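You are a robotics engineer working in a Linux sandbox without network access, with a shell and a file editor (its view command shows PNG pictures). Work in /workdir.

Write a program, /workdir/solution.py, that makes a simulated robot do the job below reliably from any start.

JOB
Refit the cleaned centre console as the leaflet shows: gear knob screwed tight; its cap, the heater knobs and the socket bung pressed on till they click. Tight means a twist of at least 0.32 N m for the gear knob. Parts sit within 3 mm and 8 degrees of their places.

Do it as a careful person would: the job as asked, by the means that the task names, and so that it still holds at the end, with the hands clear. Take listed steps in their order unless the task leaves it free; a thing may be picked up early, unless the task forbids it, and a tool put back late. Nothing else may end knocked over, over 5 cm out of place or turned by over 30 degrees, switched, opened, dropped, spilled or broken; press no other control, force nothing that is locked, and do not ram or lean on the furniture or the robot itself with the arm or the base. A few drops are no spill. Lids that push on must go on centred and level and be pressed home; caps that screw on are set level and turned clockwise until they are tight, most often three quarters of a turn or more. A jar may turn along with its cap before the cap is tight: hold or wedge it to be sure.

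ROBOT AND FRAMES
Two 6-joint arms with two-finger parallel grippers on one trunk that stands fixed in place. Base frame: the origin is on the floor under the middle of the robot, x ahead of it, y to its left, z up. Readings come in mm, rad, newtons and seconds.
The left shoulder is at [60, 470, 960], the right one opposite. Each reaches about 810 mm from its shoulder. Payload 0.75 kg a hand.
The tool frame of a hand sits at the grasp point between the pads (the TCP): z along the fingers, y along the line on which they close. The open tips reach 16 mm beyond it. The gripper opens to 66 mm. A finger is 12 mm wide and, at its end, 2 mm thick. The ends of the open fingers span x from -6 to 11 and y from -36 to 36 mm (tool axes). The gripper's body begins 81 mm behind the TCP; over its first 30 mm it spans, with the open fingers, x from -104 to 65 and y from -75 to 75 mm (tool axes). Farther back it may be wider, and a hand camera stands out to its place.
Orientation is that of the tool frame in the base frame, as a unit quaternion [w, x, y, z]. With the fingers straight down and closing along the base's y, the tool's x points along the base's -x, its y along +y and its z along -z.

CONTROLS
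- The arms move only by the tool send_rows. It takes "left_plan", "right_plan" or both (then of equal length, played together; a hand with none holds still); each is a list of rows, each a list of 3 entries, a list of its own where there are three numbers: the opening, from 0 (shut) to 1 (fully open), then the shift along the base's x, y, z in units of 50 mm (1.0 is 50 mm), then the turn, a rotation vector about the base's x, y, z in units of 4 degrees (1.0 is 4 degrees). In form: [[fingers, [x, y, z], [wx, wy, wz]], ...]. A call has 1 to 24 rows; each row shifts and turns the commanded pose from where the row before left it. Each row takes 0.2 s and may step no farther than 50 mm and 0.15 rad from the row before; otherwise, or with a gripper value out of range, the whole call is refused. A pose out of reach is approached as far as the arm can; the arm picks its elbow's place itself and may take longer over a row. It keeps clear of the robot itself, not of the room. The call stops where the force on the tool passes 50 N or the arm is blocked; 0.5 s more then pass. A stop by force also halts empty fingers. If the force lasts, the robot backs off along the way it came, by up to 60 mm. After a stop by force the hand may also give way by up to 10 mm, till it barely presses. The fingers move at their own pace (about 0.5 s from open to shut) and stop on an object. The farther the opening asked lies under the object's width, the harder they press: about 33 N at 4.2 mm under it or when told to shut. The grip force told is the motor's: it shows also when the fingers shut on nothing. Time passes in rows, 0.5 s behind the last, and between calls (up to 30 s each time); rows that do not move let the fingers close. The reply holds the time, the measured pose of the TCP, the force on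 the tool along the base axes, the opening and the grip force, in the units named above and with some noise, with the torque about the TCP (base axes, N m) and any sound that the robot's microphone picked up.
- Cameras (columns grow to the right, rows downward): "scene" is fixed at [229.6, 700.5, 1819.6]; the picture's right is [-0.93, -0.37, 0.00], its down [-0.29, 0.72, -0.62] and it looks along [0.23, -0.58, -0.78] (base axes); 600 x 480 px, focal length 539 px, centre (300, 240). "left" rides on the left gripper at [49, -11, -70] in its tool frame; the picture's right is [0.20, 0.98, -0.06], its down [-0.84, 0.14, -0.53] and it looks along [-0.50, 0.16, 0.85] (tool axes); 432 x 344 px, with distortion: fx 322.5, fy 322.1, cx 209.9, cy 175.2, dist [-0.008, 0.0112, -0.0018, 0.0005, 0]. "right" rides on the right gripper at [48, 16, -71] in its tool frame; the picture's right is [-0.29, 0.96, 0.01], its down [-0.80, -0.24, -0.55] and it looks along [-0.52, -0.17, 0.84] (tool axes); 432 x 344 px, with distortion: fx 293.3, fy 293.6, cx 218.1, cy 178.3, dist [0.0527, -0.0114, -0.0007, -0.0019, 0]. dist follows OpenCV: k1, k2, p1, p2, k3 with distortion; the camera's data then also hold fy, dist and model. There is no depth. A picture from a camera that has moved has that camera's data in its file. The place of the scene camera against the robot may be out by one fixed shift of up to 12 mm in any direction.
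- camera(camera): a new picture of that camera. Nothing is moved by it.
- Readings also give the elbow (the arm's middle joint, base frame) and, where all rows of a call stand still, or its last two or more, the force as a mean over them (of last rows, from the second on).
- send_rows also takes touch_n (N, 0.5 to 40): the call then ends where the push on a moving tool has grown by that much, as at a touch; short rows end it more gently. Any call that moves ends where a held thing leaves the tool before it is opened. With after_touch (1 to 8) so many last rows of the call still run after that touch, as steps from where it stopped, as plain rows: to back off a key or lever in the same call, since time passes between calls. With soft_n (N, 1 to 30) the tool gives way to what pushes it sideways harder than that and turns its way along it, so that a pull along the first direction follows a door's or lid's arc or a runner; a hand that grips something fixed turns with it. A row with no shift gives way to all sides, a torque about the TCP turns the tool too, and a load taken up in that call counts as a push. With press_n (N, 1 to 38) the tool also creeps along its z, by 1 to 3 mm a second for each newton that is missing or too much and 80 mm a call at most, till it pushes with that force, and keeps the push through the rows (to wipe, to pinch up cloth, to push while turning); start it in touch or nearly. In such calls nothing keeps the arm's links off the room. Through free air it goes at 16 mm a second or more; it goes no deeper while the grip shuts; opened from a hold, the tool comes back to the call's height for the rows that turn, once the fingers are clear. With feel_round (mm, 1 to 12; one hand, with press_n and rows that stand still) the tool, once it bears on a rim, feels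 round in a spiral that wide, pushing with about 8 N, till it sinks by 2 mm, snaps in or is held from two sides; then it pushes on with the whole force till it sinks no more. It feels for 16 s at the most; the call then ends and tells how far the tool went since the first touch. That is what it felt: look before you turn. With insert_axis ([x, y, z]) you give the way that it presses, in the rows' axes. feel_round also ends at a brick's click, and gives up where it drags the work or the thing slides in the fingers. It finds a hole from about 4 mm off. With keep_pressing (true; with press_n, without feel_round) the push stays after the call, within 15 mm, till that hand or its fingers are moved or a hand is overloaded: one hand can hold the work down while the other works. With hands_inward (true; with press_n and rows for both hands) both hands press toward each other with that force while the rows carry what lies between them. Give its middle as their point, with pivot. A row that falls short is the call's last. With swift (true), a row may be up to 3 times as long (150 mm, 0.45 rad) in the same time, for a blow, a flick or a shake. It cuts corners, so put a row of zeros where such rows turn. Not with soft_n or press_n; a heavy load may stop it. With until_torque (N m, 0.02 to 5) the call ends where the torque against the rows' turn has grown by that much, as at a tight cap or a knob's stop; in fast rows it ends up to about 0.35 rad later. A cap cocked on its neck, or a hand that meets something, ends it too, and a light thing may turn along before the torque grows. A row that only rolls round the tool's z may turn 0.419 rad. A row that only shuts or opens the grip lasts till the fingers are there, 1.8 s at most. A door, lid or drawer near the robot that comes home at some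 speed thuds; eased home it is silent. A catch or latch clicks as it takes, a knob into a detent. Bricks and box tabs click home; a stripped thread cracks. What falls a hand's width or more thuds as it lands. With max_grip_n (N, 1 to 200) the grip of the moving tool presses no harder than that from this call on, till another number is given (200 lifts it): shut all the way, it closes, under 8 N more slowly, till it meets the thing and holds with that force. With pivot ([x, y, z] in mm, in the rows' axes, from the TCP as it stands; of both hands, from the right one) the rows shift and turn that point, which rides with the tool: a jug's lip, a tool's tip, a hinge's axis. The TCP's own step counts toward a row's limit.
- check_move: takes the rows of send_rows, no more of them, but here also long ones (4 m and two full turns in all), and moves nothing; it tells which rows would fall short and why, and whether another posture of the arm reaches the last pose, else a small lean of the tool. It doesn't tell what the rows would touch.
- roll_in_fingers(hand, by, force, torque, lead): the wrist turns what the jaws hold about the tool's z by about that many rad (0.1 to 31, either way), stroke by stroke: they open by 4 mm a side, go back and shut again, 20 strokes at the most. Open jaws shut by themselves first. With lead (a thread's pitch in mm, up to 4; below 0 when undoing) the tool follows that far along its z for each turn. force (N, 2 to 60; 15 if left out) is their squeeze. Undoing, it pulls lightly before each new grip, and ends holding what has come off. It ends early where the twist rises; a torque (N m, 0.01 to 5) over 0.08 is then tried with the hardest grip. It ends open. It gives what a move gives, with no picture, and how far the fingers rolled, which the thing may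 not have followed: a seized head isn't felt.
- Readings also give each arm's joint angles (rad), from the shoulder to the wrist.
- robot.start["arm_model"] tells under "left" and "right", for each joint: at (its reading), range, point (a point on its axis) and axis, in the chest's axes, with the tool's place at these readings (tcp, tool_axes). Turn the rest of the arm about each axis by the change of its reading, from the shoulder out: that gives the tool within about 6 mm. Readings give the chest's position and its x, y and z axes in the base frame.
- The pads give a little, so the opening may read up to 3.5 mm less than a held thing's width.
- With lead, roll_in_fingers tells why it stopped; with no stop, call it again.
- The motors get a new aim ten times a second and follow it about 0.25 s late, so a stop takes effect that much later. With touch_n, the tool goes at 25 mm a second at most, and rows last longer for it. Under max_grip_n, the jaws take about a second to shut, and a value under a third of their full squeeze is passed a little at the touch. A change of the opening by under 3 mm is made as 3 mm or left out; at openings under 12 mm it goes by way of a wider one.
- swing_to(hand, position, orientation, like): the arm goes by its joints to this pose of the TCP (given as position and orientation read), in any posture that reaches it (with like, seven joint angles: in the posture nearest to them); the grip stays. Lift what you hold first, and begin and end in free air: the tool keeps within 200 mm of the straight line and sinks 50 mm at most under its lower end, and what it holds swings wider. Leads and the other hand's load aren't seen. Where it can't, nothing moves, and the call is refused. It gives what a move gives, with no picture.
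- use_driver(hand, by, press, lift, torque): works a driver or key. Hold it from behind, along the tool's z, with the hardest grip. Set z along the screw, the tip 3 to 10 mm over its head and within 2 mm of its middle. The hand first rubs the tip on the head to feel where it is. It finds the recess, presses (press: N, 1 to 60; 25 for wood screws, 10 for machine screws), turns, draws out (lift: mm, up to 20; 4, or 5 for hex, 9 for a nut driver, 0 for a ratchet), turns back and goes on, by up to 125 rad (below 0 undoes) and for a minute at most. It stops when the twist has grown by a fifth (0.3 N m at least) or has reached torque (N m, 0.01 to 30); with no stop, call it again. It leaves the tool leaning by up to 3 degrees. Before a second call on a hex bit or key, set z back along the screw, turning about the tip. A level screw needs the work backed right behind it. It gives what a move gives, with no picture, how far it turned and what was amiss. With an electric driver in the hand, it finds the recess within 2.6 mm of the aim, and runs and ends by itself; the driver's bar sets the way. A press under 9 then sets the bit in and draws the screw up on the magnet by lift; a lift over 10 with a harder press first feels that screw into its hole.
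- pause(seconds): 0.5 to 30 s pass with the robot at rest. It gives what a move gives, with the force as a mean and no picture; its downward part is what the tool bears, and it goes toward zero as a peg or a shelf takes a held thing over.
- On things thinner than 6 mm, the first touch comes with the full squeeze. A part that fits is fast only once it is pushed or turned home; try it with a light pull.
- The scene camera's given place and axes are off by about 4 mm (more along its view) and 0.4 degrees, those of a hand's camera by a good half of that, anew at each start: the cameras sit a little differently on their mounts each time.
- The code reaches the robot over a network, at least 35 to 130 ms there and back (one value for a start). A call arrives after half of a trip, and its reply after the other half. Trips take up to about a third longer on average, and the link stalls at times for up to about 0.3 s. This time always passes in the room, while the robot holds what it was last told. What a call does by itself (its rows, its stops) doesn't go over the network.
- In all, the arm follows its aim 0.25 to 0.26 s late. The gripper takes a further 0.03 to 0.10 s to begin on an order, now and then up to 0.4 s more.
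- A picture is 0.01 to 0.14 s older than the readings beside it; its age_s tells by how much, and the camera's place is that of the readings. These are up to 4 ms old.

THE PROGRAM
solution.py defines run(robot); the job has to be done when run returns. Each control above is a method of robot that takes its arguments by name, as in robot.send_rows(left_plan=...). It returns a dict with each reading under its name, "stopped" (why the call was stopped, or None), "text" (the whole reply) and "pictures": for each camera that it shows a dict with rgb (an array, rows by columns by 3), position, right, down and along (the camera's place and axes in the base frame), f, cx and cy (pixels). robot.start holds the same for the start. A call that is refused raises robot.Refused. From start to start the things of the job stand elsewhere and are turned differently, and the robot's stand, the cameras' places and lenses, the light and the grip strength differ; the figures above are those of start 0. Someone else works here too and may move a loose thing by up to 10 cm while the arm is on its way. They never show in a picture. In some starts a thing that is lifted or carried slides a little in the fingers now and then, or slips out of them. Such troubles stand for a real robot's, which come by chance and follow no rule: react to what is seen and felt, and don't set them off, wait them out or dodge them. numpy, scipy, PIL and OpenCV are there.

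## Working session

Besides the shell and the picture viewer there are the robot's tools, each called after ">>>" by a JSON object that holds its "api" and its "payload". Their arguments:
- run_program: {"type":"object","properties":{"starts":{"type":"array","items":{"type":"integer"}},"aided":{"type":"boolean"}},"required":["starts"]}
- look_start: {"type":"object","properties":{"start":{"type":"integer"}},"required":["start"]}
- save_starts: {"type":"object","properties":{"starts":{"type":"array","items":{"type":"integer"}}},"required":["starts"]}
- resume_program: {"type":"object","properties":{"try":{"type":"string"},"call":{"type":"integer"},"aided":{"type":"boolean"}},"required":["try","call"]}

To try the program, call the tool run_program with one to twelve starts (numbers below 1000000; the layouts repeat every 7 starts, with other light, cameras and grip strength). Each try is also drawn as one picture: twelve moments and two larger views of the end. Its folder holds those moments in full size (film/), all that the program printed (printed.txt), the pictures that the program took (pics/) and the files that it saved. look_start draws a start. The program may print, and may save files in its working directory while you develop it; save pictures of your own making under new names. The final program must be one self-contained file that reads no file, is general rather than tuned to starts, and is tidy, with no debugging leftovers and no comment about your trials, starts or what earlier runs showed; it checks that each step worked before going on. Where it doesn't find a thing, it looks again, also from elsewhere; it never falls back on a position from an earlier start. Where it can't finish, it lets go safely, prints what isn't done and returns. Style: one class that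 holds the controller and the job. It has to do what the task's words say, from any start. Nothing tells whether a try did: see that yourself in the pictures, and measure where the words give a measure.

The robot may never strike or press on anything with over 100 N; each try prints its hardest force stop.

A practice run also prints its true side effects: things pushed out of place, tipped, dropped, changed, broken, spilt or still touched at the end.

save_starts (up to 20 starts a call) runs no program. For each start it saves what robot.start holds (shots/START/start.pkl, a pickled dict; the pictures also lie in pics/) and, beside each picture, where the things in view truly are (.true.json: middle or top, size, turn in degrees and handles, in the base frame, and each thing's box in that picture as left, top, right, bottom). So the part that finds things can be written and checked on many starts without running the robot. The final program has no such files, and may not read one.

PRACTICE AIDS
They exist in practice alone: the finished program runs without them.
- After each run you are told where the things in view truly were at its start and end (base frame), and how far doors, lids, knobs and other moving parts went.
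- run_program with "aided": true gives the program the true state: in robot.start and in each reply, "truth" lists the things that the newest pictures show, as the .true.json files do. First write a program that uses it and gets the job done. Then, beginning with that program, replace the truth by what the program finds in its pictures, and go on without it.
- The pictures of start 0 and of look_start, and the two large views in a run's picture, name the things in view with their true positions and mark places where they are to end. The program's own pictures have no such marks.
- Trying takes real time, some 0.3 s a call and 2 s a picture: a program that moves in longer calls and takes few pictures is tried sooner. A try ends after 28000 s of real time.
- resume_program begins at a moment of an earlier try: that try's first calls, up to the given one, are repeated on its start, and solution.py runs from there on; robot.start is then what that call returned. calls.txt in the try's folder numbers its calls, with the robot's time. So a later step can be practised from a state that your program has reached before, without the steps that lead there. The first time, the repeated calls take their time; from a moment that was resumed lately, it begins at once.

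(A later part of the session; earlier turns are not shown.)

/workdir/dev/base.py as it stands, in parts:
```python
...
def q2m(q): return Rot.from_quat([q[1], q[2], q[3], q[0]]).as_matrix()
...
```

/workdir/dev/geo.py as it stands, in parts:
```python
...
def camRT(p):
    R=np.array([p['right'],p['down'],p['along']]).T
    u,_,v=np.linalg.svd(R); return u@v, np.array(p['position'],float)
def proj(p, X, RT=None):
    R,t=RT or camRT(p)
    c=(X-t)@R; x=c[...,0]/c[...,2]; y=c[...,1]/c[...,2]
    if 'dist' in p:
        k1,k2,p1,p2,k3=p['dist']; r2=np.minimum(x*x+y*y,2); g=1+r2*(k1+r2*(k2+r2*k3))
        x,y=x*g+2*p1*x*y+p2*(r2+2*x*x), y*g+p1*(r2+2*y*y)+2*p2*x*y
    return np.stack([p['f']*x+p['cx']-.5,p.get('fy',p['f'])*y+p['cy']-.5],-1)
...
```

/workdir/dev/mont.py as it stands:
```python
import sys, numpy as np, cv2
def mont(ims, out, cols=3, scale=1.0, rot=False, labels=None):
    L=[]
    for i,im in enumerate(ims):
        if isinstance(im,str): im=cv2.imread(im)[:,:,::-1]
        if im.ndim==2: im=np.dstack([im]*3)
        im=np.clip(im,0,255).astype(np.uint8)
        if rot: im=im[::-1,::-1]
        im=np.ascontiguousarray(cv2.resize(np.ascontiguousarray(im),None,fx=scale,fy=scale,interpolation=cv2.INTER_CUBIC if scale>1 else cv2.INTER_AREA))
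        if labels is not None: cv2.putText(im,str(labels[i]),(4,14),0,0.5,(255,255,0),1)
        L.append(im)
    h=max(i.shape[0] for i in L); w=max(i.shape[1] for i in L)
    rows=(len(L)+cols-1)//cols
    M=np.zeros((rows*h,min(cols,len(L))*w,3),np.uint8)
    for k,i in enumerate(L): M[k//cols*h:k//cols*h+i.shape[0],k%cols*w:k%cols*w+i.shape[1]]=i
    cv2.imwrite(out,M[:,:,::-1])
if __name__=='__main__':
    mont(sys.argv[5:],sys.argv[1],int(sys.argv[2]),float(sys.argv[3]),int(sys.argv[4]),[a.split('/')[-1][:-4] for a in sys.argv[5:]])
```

```bash
cd /workdir; cat >> dev/geo.py <<'EOF'
def shots(run):
    """hand pictures of a dev log with the readings before them"""
    L=pickle.load(open(run+'/log.pkl','rb')); last=L[0][1]; out=[]
    for t,r in L[1:]:
        if r is None: continue
        if t[0]=='cam':
            if t[1]!='scene': out.append((t[1],r['pictures'][t[1]],last))
        else: last=r
    return L[0][1],out
def mount(h,p,r):
    R,t=camRT(p); Rt=q2m(r[h+'_orientation']); return Rt.T@R, Rt.T@(t-r[h+'_position'])
EOF
cat > tmp/a.py <<'EOF'
import sys; sys.path.insert(0,'dev')
from geo import *
ims=[]
for s in range(6):
    st,S=shots(f'runs/005_start{s}')
    for h in ('left','right'):
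        M=[mount(*x) for x in S if x[0]==h]; T=np.array([m[1] for m in M]); W=np.degrees([Rot.from_matrix(m[0]@M[0][0].T).as_rotvec() for m in M])
        p=st['pictures'][h]
        print(s,h,T.mean(0),T.std(0),W.std(0),M[0][0][:,2],p['f'],p['rgb'].shape,p['dist'][:2],p['model'], mount(h,p,st)[1])
        if s<3:
          got=set()
          for hh,p,r in S:
            g=r[h+'_finger_gap']; key=0 if g<5 else 1 if g>60 else 2
            if hh!=h or key in got or len(got)>1: continue
            got.add(key)
            im=cv2.resize(p['rgb'],None,fx=1,fy=1); im=(255*(im/255)**.6).astype('u1')
            for sg in (-1,1):
                V=np.array([[x,sg*(g/2+y),z] for x,y,z in [(-6,0,16),(6,0,16),(6,2,16),(-6,2,16),(-22,0,-50),(22,0,-50),(22,20,-50),(-22,20,-50)]],float)
                uv=proj(p,V,mount(h,p,r))
                for a,b in [(0,1),(1,2),(0,4),(1,5),(2,6)]: cv2.line(im,tuple(np.int32(uv[a]*16).tolist()),tuple(np.int32(uv[b]*16).tolist()),(255,0,0),1,16,4)
            ims.append(im)
mont(ims,'tmp/m.png',4,1,1)
EOF
python3 tmp/a.py | sed 's/  */ /g'
```

```text
0 left [ 49.99 -12.62 -69.59] [0.14 0.12 0.16] [0.07 0.07 0.04] [-0.5 0.16 0.85] 322.5 (344, 432, 3) [-0.01 0.01] radial [ 50.01 -12.57 -69.7 ]
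0 right [ 48.1 17.78 -70.45] [0.13 0.17 0.15] [0.06 0.05 0.05] [-0.52 -0.17 0.84] 293.3 (344, 432, 3) [ 0.05 -0.01] radial [ 47.94 17.71 -70.56]
1 left [ 47.53 -19.04 -71.74] [0.11 0.22 0.16] [0.04 0.06 0.05] [-0.62 0.21 0.75] 328.5 (344, 432, 3) [ 0.04 -0.02] radial [ 47.53 -18.95 -71.83]
1 right [ 47.89 18.68 -69.29] [0.15 0.18 0.11] [0.06 0.07 0.03] [-0.52 -0.09 0.85] 330.7 (344, 432, 3) [ 0.02 -0.01] radial [ 48.04 18.37 -69.15]
2 left [ 53.83 -18.8 -72.03] [0.15 0.13 0.22] [0.05 0.08 0.04] [-0.58 0.22 0.78] 358.3 (344, 432, 3) [ 0.01 -0. ] radial [ 53.94 -18.87 -71.95]
2 right [ 54.1 13.29 -70.3 ] [0.16 0.13 0.17] [0.08 0.09 0.05] [-0.6 -0.12 0.79] 334.2 (344, 432, 3) [ 0.02 -0.01] radial [ 54.16 13.72 -70.14]
3 left [ 51.52 -12.69 -68.66] [0.11 0.12 0.12] [0.06 0.05 0.05] [-0.55 0.14 0.83] 280.4 (344, 432, 3) [ 0.04 -0.01] radial [ 51.6 -12.52 -68.75]
3 right [ 53.47 10.39 -71.74] [0.17 0.15 0.16] [0.06 0.03 0.05] [-0.61 -0.11 0.78] 345.3 (344, 432, 3) [0.05 0.01] radial [ 53.32 10.31 -71.86]
4 left [ 54.54 -11.19 -74.23] [0.14 0.18 0.15] [0.08 0.05 0.05] [-0.53 0.15 0.83] 295.6 (344, 432, 3) [ 0.03 -0. ] radial [ 54.55 -10.88 -74.16]
4 right [ 51.18 10.14 -71.43] [0.15 0.13 0.15] [0.08 0.07 0.05] [-0.6 -0.13 0.79] 296.2 (344, 432, 3) [ 0. -0.] radial [ 51.57 10.09 -70.8 ]
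5 left [ 50.9 -20.57 -71.34] [0.16 0.17 0.14] [0.06 0.05 0.05] [-0.52 0.2 0.83] 334.2 (344, 432, 3) [ 0.01 -0.01] radial [ 50.94 -20.6 -71.19]
5 right [ 47.82 12.57 -70.63] [0.13 0.13 0.15] [0.06 0.04 0.04] [-0.53 -0.15 0.84] 332.1 (344, 432, 3) [ 0.06 -0.02] radial [ 47.93 12.64 -70.75]
```

View /workdir/tmp/m.png

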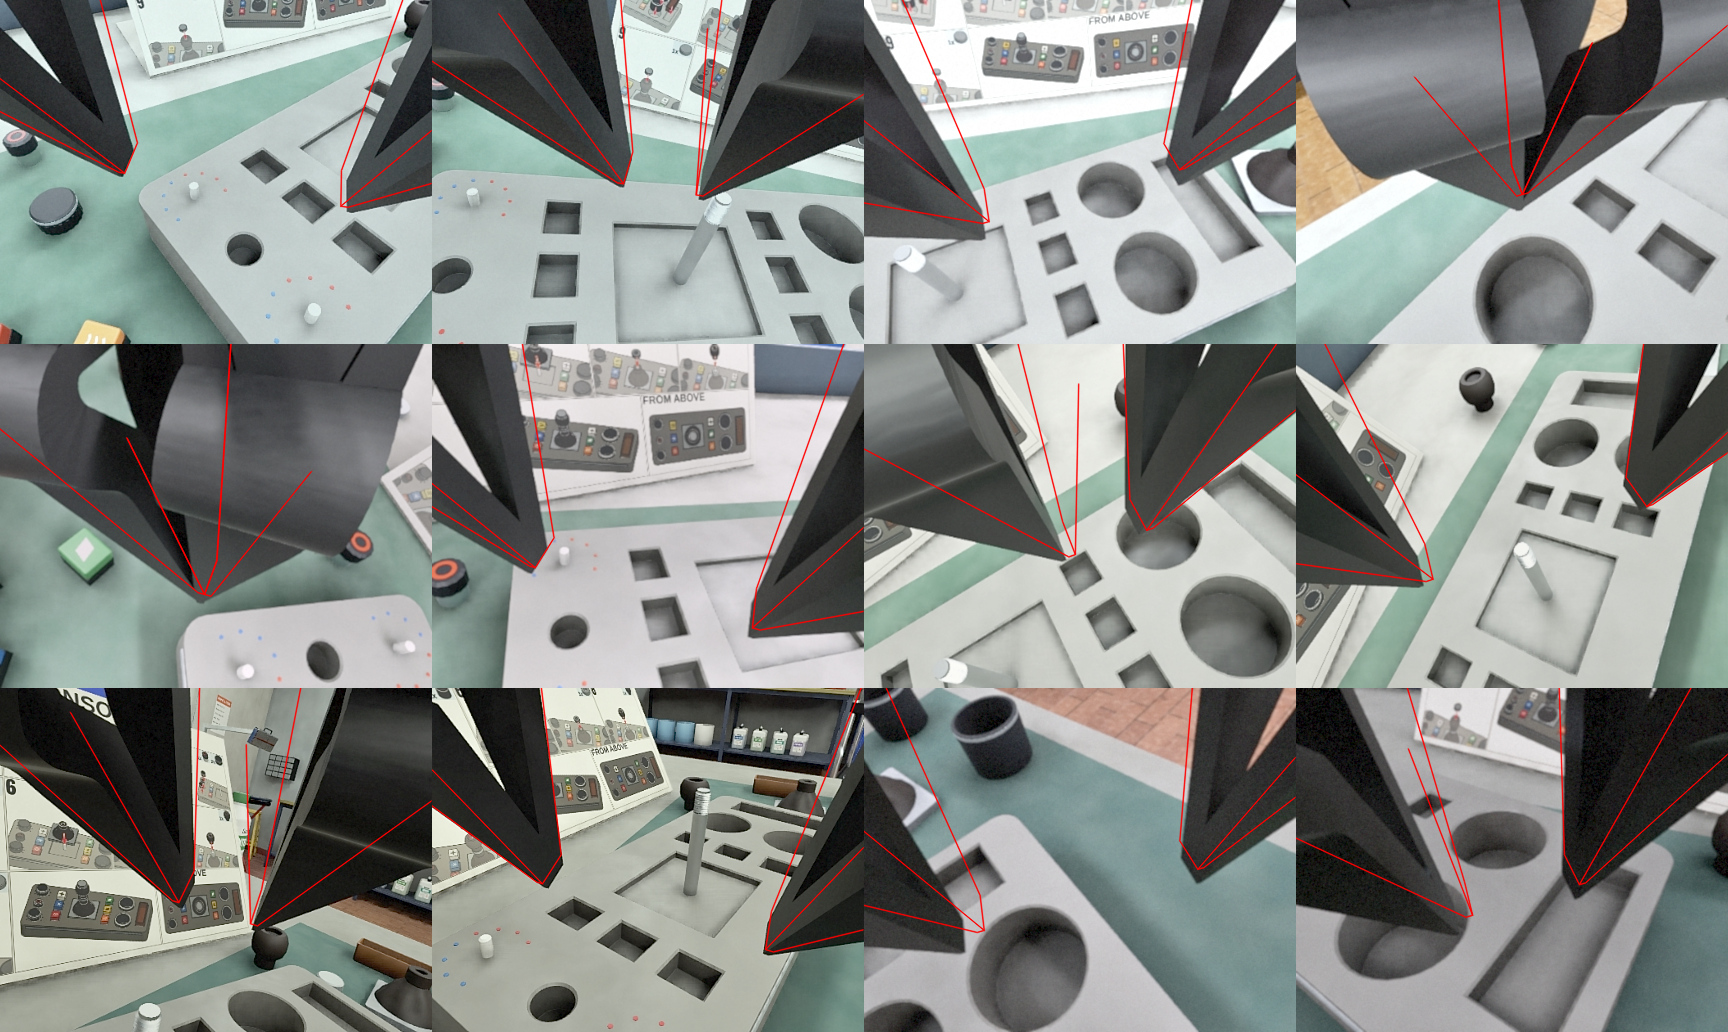

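```bash
cd /workdir; mkdir -p src; cat > src/a_math.py <<'EOF'
import itertools
from types import SimpleNamespace as Record

import cv2
import numpy as np
from scipy.optimize import linear_sum_assignment
from scipy.spatial.transform import Rotation

# ---------------------------------------------------------------- poses (4 x 4, mm and rad)

DEG = np.pi / 180
UP = np.array([0.0, 0.0, 1.0])
FINGERS_DOWN = np.diag([-1.0, 1.0, -1.0, 1.0])
norm = np.linalg.norm


def shift(x=0.0, y=0.0, z=0.0):
    pose = np.eye(4)
    pose[:3, 3] = x, y, z
    return pose


def turn_z(angle):
    c, s = np.cos(angle), np.sin(angle)
    return np.array([[c, -s, 0, 0], [s, c, 0, 0], [0, 0, 1, 0], [0, 0, 0, 1.0]])


def turn_y(angle):
    c, s = np.cos(angle), np.sin(angle)
    return np.array([[c, 0, s, 0], [0, 1, 0, 0], [-s, 0, c, 0], [0, 0, 0, 1.0]])


def as_pose(step):
    """The pose given by a shift and a rotation vector."""
    pose = shift(*step[:3])
    pose[:3, :3] = cv2.Rodrigues(np.array(step[3:6], float))[0]
    return pose


def as_step(pose):
    """The shift and the rotation vector of a pose."""
    m = pose[:3, :3]
    axis = np.array([m[2, 1] - m[1, 2], m[0, 2] - m[2, 0], m[1, 0] - m[0, 1]]) / 2
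    sine, cosine = norm(axis), (np.trace(m) - 1) / 2
    if cosine < -0.9:
        return np.concatenate([pose[:3, 3], Rotation.from_matrix(m).as_rotvec()])
    return np.concatenate([pose[:3, 3], axis * (np.arctan2(sine, cosine) / sine if sine > 1e-9 else 1.0)])


def inverse(pose):
    back = np.eye(4)
    back[:3, :3] = pose[:3, :3].T
    back[:3, 3] = -pose[:3, 3] @ pose[:3, :3]
    return back


def carry(pose, points):
    return np.asarray(points, float) @ pose[:3, :3].T + pose[:3, 3]


def adjoint(pose):
    """Takes a small step in the pose's own frame to the same step in the outer frame."""
    m = np.zeros((6, 6))
    m[:3, :3] = m[3:, 3:] = pose[:3, :3]
    m[:3, 3:] = np.cross(pose[:3, 3], pose[:3, :3].T).T
    return m


def blend(first, second, share):
    """The pose that share of the straight way from the first to the second."""
    return first @ as_pose(as_step(inverse(first) @ second) * share)


def yaw_of(pose):
    return np.arctan2(pose[1, 0] - pose[0, 1], pose[0, 0] + pose[1, 1])


def lean_of(pose):
    return np.arccos(np.clip(pose[2, 2], -1, 1))


def wrap(angle, period=2 * np.pi):
    return (angle + period / 2) % period - period / 2


def unit(vectors):
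    return vectors / np.maximum(norm(vectors, axis=-1, keepdims=True), 1e-9)


def spread(*sigmas):
    """Covariance from three deviations in mm and three in degrees."""
    return np.diag((np.array(sigmas, float) * [1, 1, 1, DEG, DEG, DEG]) ** 2)


EOF
cat > src/c_vision.py <<'EOF'
# ---------------------------------------------------------------- pictures and edge fitting

def make_view(picture):
    """A picture with its lens, its stated pose and a mask of the pixels that may be used."""
    axes = np.array([picture["right"], picture["down"], picture["along"]], float).T
    left, _, right = np.linalg.svd(axes)
    pose = shift(*picture["position"])
    pose[:3, :3] = left @ right
    rgb = np.asarray(picture["rgb"], np.float32)
    return Record(rgb=rgb, soft=cv2.GaussianBlur(rgb, (0, 0), 0.7), stated=pose, pose=pose,
                  focal=np.array([picture["f"], picture.get("fy", picture["f"])], float),
                  centre=np.array([picture["cx"], picture["cy"]], float) - 0.5,
                  lens=np.array(picture.get("dist", np.zeros(5)), float),
                  free=np.ones(rgb.shape[:2], np.uint8), slopes={})


def project(view, points):
    """Pixels of points given in the camera's frame; those behind it land far outside."""
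    depth = np.maximum(points[..., 2], 1e-3)
    x, y = points[..., 0] / depth, points[..., 1] / depth
    k1, k2, p1, p2, k3 = view.lens
    inside = x * x + y * y < 2
    r2 = np.where(inside, x * x + y * y, 2)
    gain = 1 + r2 * (k1 + r2 * (k2 + r2 * k3))
    bent = np.stack([x * gain + inside * (2 * p1 * x * y + p2 * (r2 + 2 * x * x)),
                     y * gain + inside * (p1 * (r2 + 2 * y * y) + 2 * p2 * x * y)], -1)
    return np.clip(bent * view.focal + view.centre, -2e4, 2e4)


def rays(view, pixels):
    """Unit lines of sight of pixels, in the camera's frame."""
    matrix = np.array([[view.focal[0], 0, view.centre[0]], [0, view.focal[1], view.centre[1]], [0, 0, 1]])
    flat = cv2.undistortPoints(np.array(pixels, float).reshape(-1, 1, 2), matrix, view.lens)[:, 0]
    return unit(np.column_stack([flat, np.ones(len(flat))]))


def sample(image, pixels):
    """Values of an image between its pixels."""
    flat = np.asarray(pixels, np.float32).reshape(-1, 2)
    padded = np.zeros((-(-max(len(flat), 1) // 512) * 512, 2), np.float32)
    padded[:len(flat)] = flat
    values = cv2.remap(image, padded.reshape(-1, 512, 2), None, cv2.INTER_LINEAR, borderMode=cv2.BORDER_REPLICATE)
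    return values.reshape(len(padded), -1)[:len(flat)].reshape(np.shape(pixels)[:-1] + image.shape[2:])


def usable(view, pixels, free=None):
    """Which pixels lie in the picture and are not masked."""
    free = view.free if free is None else free
    rows, columns = free.shape
    u, v = np.rint(pixels[..., 0]).astype(int), np.rint(pixels[..., 1]).astype(int)
    inside = (u >= 2) & (v >= 2) & (u < columns - 2) & (v < rows - 2)
    return inside & (free[np.clip(v, 0, rows - 1), np.clip(u, 0, columns - 1)] > 0)


def blot(view, mask, points, margin, value=0):
    """Paints the hull of points (camera frame), widened by a margin in pixels, into a mask."""
    points = points[points[:, 2] > 3]
    if len(points) > 2:
        hull = cv2.convexHull(np.rint(project(view, points)).astype(np.int32))
        cv2.fillConvexPoly(mask, hull, value)
        if margin >= 1:
            cv2.polylines(mask, [hull], True, value, int(2 * margin))


def edge_pixels(view, pose, edges):
    """Pixels and picture normals of edges: rows of point, tangent, bright side and weight."""
    points = carry(pose, edges[:, :3])
    pixels = project(view, points)
    along = unit(project(view, points + 0.05 * edges[:, 3:6] @ pose[:3, :3].T) - pixels)
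    pixels[points[:, 2] < 10] = -1e4
    return pixels, np.column_stack([along[:, 1], -along[:, 0]])


def edge_candidates(view, pixels, normals, bright, reach):
    """Offsets along each normal of the three clearest steps in colour, and how clear they are (0 to 1)."""
    pitch = 0.5 if reach < 6 else 1.0
    offsets = np.arange(-reach - 2 * pitch, reach + 2.1 * pitch, pitch)
    line = pixels[:, None] + offsets[:, None] * normals[:, None]
    side = 1.3 * normals[:, None, ::-1] * [1, -1]
    profile = (sample(view.soft, line) + sample(view.soft, line + side) + sample(view.soft, line - side)) / 3
    slope = (profile[:, 2:] - profile[:, :-2]) / (2 * pitch)
    size = np.sqrt((slope ** 2).mean(-1))
    size[slope.sum(-1) * bright[:, None] < 0] = 0
    before, middle, after = size[:, :-2], size[:, 1:-1], size[:, 2:]
    contrast = np.maximum(middle - 1.0, 0) / (profile[:, 2:-2].mean(-1) + 60)
    clear = np.where((middle >= before) & (middle > after), contrast / (contrast + 0.025), 0)
    where = offsets[2:-2] + pitch * np.clip(0.5 * (before - after) / np.minimum(before - 2 * middle + after, -1e-6), -1, 1)
    best = np.argsort(-clear, axis=1)[:, :3]
    return np.take_along_axis(where, best, 1), np.take_along_axis(clear, best, 1)


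def fit_edges(view, outline, pose, covariance, reaches=(6, 3, 2), expected=None, free=None):
    """Moves a model (pose: in the camera's frame) onto the picture's edges.

    outline(eye) gives its edges as seen from a point. The covariance, in the model's frame, holds
    it near the expected pose. Gives the pose, what the picture tells about it (info), how much of
    the outline was in view (seen) and the share of that which lies on edges (support).
    """
    expected = pose if expected is None else expected
    stiffness = np.linalg.inv(covariance + np.diag([1e-4] * 3 + [1e-8] * 3))
    result = Record(pose=pose, info=np.zeros((6, 6)), support=0.0, seen=0.0, count=0, strain=0.0)
    for reach in reaches:
        every = outline(inverse(pose)[:3, 3])
        pixels, normals = edge_pixels(view, pose, every)
        keep = usable(view, pixels, free)
        if keep.sum() < 8:
            return result
        edges, pixels, normals = every[keep], pixels[keep], normals[keep]
        where, clear = edge_candidates(view, pixels, normals, edges[:, 6], reach)
        rank = clear * (clear / np.maximum(clear[:, :1], 1e-6)) ** 2
        index = np.arange(len(edges))
        for width in np.maximum(reach * np.array([0.7, 0.45, 0.3, 0.2]), 0.6):
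            points = carry(pose, edges[:, :3])
            misses = where - ((project(view, points) - pixels) * normals).sum(1)[:, None]
            votes = rank / (1 + (misses / width) ** 2) ** 2
            pick = votes.argmax(1)
            miss, weight = misses[index, pick], votes[index, pick] * edges[:, 7] * 0.5
            across = normals * view.focal / points[:, 2:]
            pull = np.column_stack([across, -(across * points[:, :2]).sum(1) / points[:, 2]]) @ pose[:3, :3]
            jacobian = np.hstack([pull, np.cross(edges[:, :3], pull)])
            info = jacobian.T @ (jacobian * weight[:, None])
            away = as_step(inverse(expected) @ pose)
            pose = pose @ as_pose(np.linalg.solve(info + stiffness, jacobian.T @ (weight * miss) - stiffness @ away))
    on_edge = np.minimum(clear[index, pick] / 0.3, 1) * np.exp(-0.5 * (miss / 1.2) ** 2)
    return Record(pose=pose, info=info, support=np.average(on_edge, weights=edges[:, 7]),
                  seen=edges[:, 7].sum() / every[:, 7].sum(), count=on_edge.sum(),
                  strain=np.sqrt(away @ stiffness @ away), edges=edges, miss=miss, on_edge=on_edge)


def slope_maps(view, width):
    """For eight directions, how near each pixel is to an edge that gets brighter that way; then the same for either way."""
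    if width not in view.slopes:
        dx, dy = (cv2.Sobel(view.soft, cv2.CV_32F, *order, scale=1 / 8) for order in ((1, 0), (0, 1)))
        channel = (dx ** 2 + dy ** 2).argmax(-1)[..., None]
        size = np.sqrt((dx ** 2 + dy ** 2).mean(-1))
        angle = np.arctan2(np.take_along_axis(dy, channel, 2), np.take_along_axis(dx, channel, 2))[..., 0]
        contrast = np.maximum(size - 1.5, 0) / (view.soft.mean(-1) + 60)
        clear = contrast / (contrast + 0.02) * view.free
        disc = cv2.getStructuringElement(cv2.MORPH_ELLIPSE, (2 * width - 1,) * 2)
        maps = np.array([cv2.GaussianBlur(cv2.dilate(clear * np.maximum(np.cos(angle - k * np.pi / 4), 0) ** 4, disc),
                                          (0, 0), 0.5 * width) for k in range(8)], np.float32)
        either = np.maximum(maps, np.roll(maps, 4, 0))
        crossing = 0.5 * np.roll(either, 2, 0)
        view.slopes[width] = np.concatenate([maps - crossing, either - crossing])
    return view.slopes[width]


def shift_scores(view, pixels, normals, edges, shifts, width, free=None):
    """How well edges lie on the picture's for each shift in pixels: summed score and weight in view."""
    maps = slope_maps(view, width)
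    facing = normals * np.where(edges[:, 6:7] < 0, -1, 1)
    layer = np.rint(np.arctan2(facing[:, 1], facing[:, 0]) * 4 / np.pi).astype(int) % 8 + 8 * (edges[:, 6] == 0)
    moved = np.rint(pixels + shifts[:, None]).astype(int)
    weight = usable(view, moved, free) * edges[:, 7]
    values = maps[layer, np.clip(moved[..., 1], 0, maps.shape[1] - 1), np.clip(moved[..., 0], 0, maps.shape[2] - 1)]
    return (values * weight).sum(1), weight.sum(1)


def search_edges(view, outline, poses, radius, count=3, free=None):
    """Slides the outlines of some poses over the picture; gives the best few, swung about the camera to match."""
    width = 2 if radius < 25 else 3
    steps = np.arange(-(radius // width), radius // width + 1) * width
    shifts = np.array([s for s in itertools.product(steps, steps) if np.hypot(*s) <= radius], float)
    size = np.array(view.free.shape[::-1])
    found = []
    for pose in poses:
        edges = outline(inverse(pose)[:3, 3])
        pixels, normals = edge_pixels(view, pose, edges)
        near = np.flatnonzero(((pixels > -radius) & (pixels < size + radius)).all(1))
        if len(near) < 8:
            continue
        near = near[::1 + len(near) // 250]
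        total, weight = shift_scores(view, pixels[near], normals[near], edges[near], shifts, width, free)
        scores = (total - 0.2 * weight) / edges[near, 7].sum()
        middle = np.clip(np.median(pixels[near], axis=0), 0, size)
        for _ in range(count):
            best = scores.argmax()
            old, new = rays(view, [middle, middle + shifts[best]])
            found.append((scores[best], as_pose([0, 0, 0, *np.cross(old, new)]) @ pose))
            scores[norm(shifts - shifts[best], axis=1) < 3 * width] = -1
    return [pose for _, pose in sorted(found, key=lambda item: -item[0])[:count]]


EOF
cat > src/b_shapes.py <<'EOF'
# ---------------------------------------------------------------- outlines
# An edge row holds a point, its tangent, the brighter side (1: left of the tangent, -1: right, 0: either)
# and a weight. Loops run anticlockwise seen from above, so their left is their inside.

def edge_rows(points, tangents, bright=0, weight=1.0):
    rows = np.empty((len(points), 8))
    rows[:, :3], rows[:, 3:6], rows[:, 6], rows[:, 7] = points, tangents, bright, weight
    return rows


def line(start, end, pitch=2.0, **style):
    start, end = np.array(start, float), np.array(end, float)
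    count = max(2, round(norm(end - start) / pitch))
    return edge_rows(start + np.outer((np.arange(count) + 0.5) / count, end - start), unit(end - start), **style)


def circle(x, y, z, radius, count=40, **style):
    angle = (np.arange(count) + 0.5) * 2 * np.pi / count
    c, s = np.cos(angle), np.sin(angle)
    return edge_rows(np.column_stack([x + radius * c, y + radius * s, 0 * c + z]), np.column_stack([-s, c, 0 * c]), **style)


def oblong(x, y, z, half_x, half_y, corner=0.0, pitch=2.0, **style):
    """A rectangle whose corners are rounded or, if they are small, left out."""
    a, b = half_x - corner, half_y - corner
    ends = (((half_x, -b), (half_x, b)), ((a, half_y), (-a, half_y)), ((-half_x, b), (-half_x, -b)), ((-a, -half_y), (a, -half_y)))
    rows = [line((*start, 0), (*end, 0), pitch, **style) for start, end in ends]
    if corner > 3:
        arcs = circle(0, 0, 0, corner, 4 * max(1, round(1.5 * corner / pitch)), **style)
        arcs[:, :2] += np.sign(arcs[:, :2]) * [a, b]
        rows.append(arcs)
    rows = np.vstack(rows)
    rows[:, :3] += x, y, z
    return rows


def outward(loop):
    return np.column_stack([loop[:, 4], -loop[:, 3], np.zeros(len(loop))])


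def slant(loop, eye):
    """For each point of a level loop, how far the eye is outside it for each mm that it is above."""
    sight = eye - loop[:, :3]
    return (sight * outward(loop)).sum(1) / np.maximum(sight[:, 2], 1e-3)


def rod_sides(x, y, low, high, radius, eye, **style):
    """The two sides of an upright cylinder as seen from the eye."""
    towards = np.arctan2(eye[1] - y, eye[0] - x)
    half = np.arccos(min(radius / max(np.hypot(eye[0] - x, eye[1] - y), 1e-6), 1))
    (x0, y0), (x1, y1) = ((x + radius * np.cos(a), y + radius * np.sin(a)) for a in (towards + half, towards - half))
    return np.vstack([line((x0, y0, low), (x0, y0, high), **style), line((x1, y1, high), (x1, y1, low), **style)])


EOF
cat > dev/lib.py <<'EOF'
import glob, sys, pickle, json, time
sys.path.insert(0,'/workdir/dev')
from mont import mont
import geo
for f in sorted(glob.glob('/workdir/src/[a-z]_*.py')): exec(compile(open(f).read(), f, 'exec')) if f[-3:]=='.py' and f.split('/')[-1][0]<'k' else None
def draw(view, items, scale=2, gamma=0.7):
    im=np.ascontiguousarray(cv2.resize((255*(view.rgb/255)**gamma).astype('u1'),None,fx=scale,fy=scale,interpolation=cv2.INTER_CUBIC))
    for pose,pts,col in items:
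        uv=project(view,carry(pose,pts[:,:3]))
        for i,u in enumerate(uv):
            c=col if isinstance(col,tuple) else ((0,255,0) if col[i]>.5 else (255,0,0))
            if abs(u).max()<2000: cv2.circle(im,tuple(np.int32(((u+.5)*scale-.5)*16).tolist()),int(8*max(scale,1.5)),c,-1,16,4)
    return im
def T_of(p,R):
    T=shift(*p); T[:3,:3]=R; return T
def tool_of(r,h): return T_of(r[h+'_position'],geo.q2m(r[h+'_orientation']))
EOF
cat > tmp/fing.py <<'EOF'
import sys; sys.path.insert(0,'dev')
from lib import *
from scipy.optimize import least_squares
# finger model: far inner edge, tip edge, tip end, near outer edge
def fm(th,g):
    xf,sf,xn,sn,t0,st,xi,si,y0,sy=th; rows=[]
    for sg in (-1,1):
        Y=lambda y: sg*(g/2+y)
        L=[((-xf-sf*40,Y(y0+sy*40),-24),(-xf,Y(y0),16),20),((-xf,Y(y0),16),(xi,Y(y0),16),8),((xn,Y(t0),16),(xn+sn*30,Y(t0+st*30),-14),20)]
        for a,b,n in L:
            a=np.array(a);b=np.array(b); rows.append(edge_rows(a+np.outer(np.linspace(.1,.9,n),b-a),unit(b-a),bright=sg))
    return np.vstack(rows)
th=np.array([6,.24,6,.24,2,.27,6,.24,0,0])
cams=[]
for s in range(6):
    st,S=geo.shots(f'runs/005_start{s}')
    for h in ('left','right'):
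        V=[(make_view(p),r[h+'_finger_gap'],r) for hh,p,r in S if hh==h]
        M=[inverse(tool_of(r,h))@v.stated for v,g,r in V]; M=M[0]@as_pose(np.mean([as_step(inverse(M[0])@m) for m in M],0))
        V=[(v,g) for v,g,r in V if g>30][:9]
        best=[]
        for v,g in V:
            if g<60: continue
            o=lambda e: fm(th,g)
            for P in search_edges(v,o,[inverse(M)],24,2):
                best.append(fit_edges(v,o,P,spread(3,3,3,.3,.3,.3),(10,5,3),inverse(M)))
        b=max(best,key=lambda f:f.support); cams.append([M,as_step(M@b.pose),V])
for it,reach in enumerate((8,5,3,2,2)):
    obs=[]
    for k,(M,d,V) in enumerate(cams):
        for v,g in V:
            e=fm(th,g); px,n=edge_pixels(v,inverse(M)@as_pose(d),e); w,c=edge_candidates(v,px,n,e[:,6],reach)
            ok=usable(v,px)&(c[:,0]>.4)
            if g<60: ok&=~((np.arange(96)%48<28)&(np.sign(e[:,1])*M[1,3]>g/2-6))
            obs.append((k,v,g,ok,px+n*w[:,:1],n))
    def res(x):
        t=x[:10]; D=x[10:].reshape(-1,6); out=[(D/[2.5,2.5,2.5,.004,.004,.004]).ravel()*1.0,(t[7:8]-.24)]
        for k,v,g,ok,px,n in obs: out.append(((project(v,carry(inverse(cams[k][0])@as_pose(D[k]),fm(t,g)[:,:3]))-px)*n).sum(1)[ok])
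        return np.concatenate(out)
    r=least_squares(res,np.r_[th,np.ravel([c[1] for c in cams])],loss='soft_l1',f_scale=.7,max_nfev=5,x_scale='jac')
    th=r.x[:10]
    for k,c in enumerate(cams): c[1]=r.x[10+6*k:16+6*k]
    print(th.round(3).tolist(),np.median(abs(r.fun)),len(r.fun),len(obs)*96)
print(np.array([c[1] for c in cams])/[1,1,1,DEG,DEG,DEG])
pickle.dump([(inverse(as_pose(c[1]))@c[0]) for c in cams],open('tmp/mounts.pkl','wb'))
mont([draw(v,[(inverse(M)@as_pose(d),fm(th,g),(255,0,0))],1.3) for M,d,V in cams[:6] for v,g in [min(V,key=lambda x:x[1])]],'tmp/m.png',3,1,1)
EOF
time python3 tmp/fing.py
```

```text
[6.0, 0.24, 6.0, 0.24, 2.0, 0.27, 6.0, 0.24, 0.0, 0.0] 1.0504937954246927 8387 9696
[6.0, 0.24, 6.0, 0.24, 2.0, 0.27, 6.0, 0.24, 0.0, 0.0] 0.7869557142257525 7202 9696
[6.0, 0.24, 6.0, 0.24, 2.0, 0.27, 6.0, 0.24, 0.0, 0.0] 0.6111884117126701 6181 9696
[6.0, 0.24, 6.0, 0.24, 2.0, 0.27, 6.0, 0.24, 0.0, 0.0] 0.5320592764765053 5628 9696
[6.0, 0.24, 6.0, 0.24, 2.0, 0.27, 6.0, 0.24, 0.0, 0.0] 0.5320592764765053 5628 9696
[[ 3.5  -0.21 -4.85 -0.19 -0.04  0.32]
 [ 5.58  1.34 -1.    0.08 -0.1  -0.21]
 [ 3.37  0.97 -2.09 -0.27 -0.05  0.6 ]
 [ 2.23  2.32 -3.64  0.25 -0.01 -0.49]
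 [ 1.4  -1.19 -1.67 -0.02 -0.09  0.1 ]
 [ 2.15 -0.35  3.24 -0.06 -0.08  0.02]
 [ 7.41  1.66 -3.11 -0.25 -0.01  0.49]
 [ 3.13  1.88 -4.04  0.1  -0.09 -0.12]
 [ 6.47 -3.77 -4.82  0.08 -0.08 -0.12]
 [ 3.5   1.76 -3.    0.09 -0.1  -0.18]
 [ 3.   -1.22 -2.88 -0.07 -0.1   0.18]
 [ 3.97  1.27 -4.95  0.28 -0.07 -0.57]]
real	0m14.033s
user	0m13.135s
sys	0m1.556s
```

View /workdir/tmp/m.png

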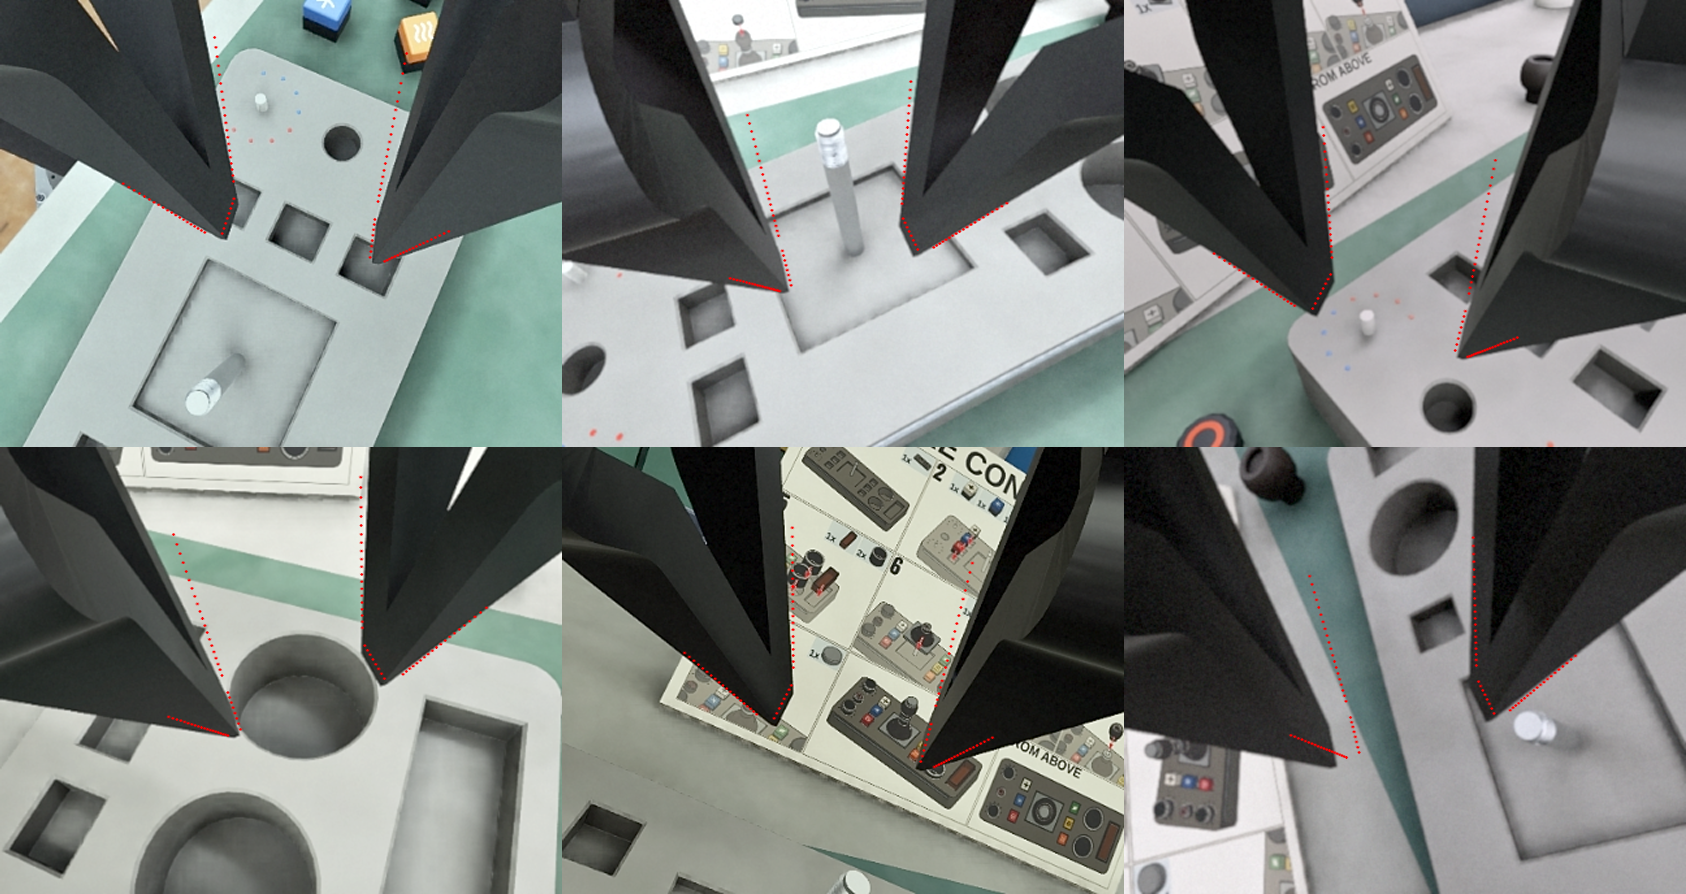

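```bash
cd /workdir; cat >> dev/lib.py <<'EOF'
def gn(res, x, nprior, its=3, c=0.7, eps=1e-4):
    """IRLS Gauss-Newton; the first nprior residuals are not robustified"""
    x=np.array(x,float)
    for _ in range(its):
        r=res(x); J=np.array([(res(x+eps*e)-r)/eps for e in np.eye(len(x))]).T; d=np.zeros(len(x))
        for _ in range(8):
            w=1/(1+((r+J@d)/c)**2); w[:nprior]=1
            H=J.T@(J*w[:,None])+1e-9*np.eye(len(x)); d=-np.linalg.solve(H,J.T@(w*r))
        x=x+d
    return Record(x=x,fun=res(x),sd=np.sqrt(np.diag(np.linalg.inv(H))))
EOF
sed -i 's/^th=np.array.*/th=np.array([6,.24,7,.3,2,.45,6,.24,0,0.12]); th0=th.copy()/; s/(t\[7:8\]-.24)\]/(t-th0)\/[2,.2,3,.2,.3,.2,2,.2,1,.2]]/; s/    r=least_squares.*/    r=gn(res,np.r_[th,np.ravel([c[1] for c in cams])],82,2,reach\/4)/; s/(8,5,3,2,2)/(16,12,8,5,3,2)/' tmp/fing.py; time python3 tmp/fing.py
```

```text
[1.987, 0.346, 8.519, 0.197, 1.779, 0.445, 4.287, 0.24, -0.019, 0.097] 0.17232915367672708 8806 9696
[1.637, 0.358, 8.135, 0.203, 1.975, 0.436, 5.301, 0.24, -0.084, 0.099] 0.10515658529755095 8785 9696
[1.71, 0.357, 8.048, 0.203, 1.957, 0.437, 5.976, 0.24, -0.075, 0.098] 0.09123610568177706 8760 9696
[1.707, 0.356, 8.06, 0.203, 1.936, 0.437, 5.942, 0.24, -0.071, 0.098] 0.10223732918174758 8746 9696
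[1.724, 0.356, 8.05, 0.203, 1.941, 0.437, 6.017, 0.24, -0.067, 0.098] 0.09811205026514885 8711 9696
[1.726, 0.355, 8.05, 0.203, 1.941, 0.437, 6.025, 0.24, -0.067, 0.098] 0.10001089742933122 8693 9696
[[ 0.21 -0.66 -2.34  0.23  0.03  0.13]
 [ 2.27  1.9   2.38 -0.18  0.04  0.27]
 [ 0.09  0.5   1.03 -0.17 -0.12  0.23]
 [-1.05  2.79 -0.87  0.09 -0.09 -0.27]
 [-3.26 -0.44  4.23 -0.3  -0.08  0.04]
 [ 3.92  4.34 -3.69 -0.13 -0.01 -0.25]
 [ 4.19  1.14 -0.34 -0.06  0.03  0.25]
 [-1.34  1.51  1.38 -0.03 -0.05 -0.12]
 [ 3.69 -3.1  -3.58  0.04  0.07 -0.  ]
 [-0.83  1.48  2.72  0.07  0.08 -0.19]
 [-1.12 -0.69  2.11  0.28 -0.1   0.11]
 [ 0.68  2.   -1.98  0.17  0.25 -0.11]]
real	0m24.003s
user	0m23.818s
sys	0m1.372s
```

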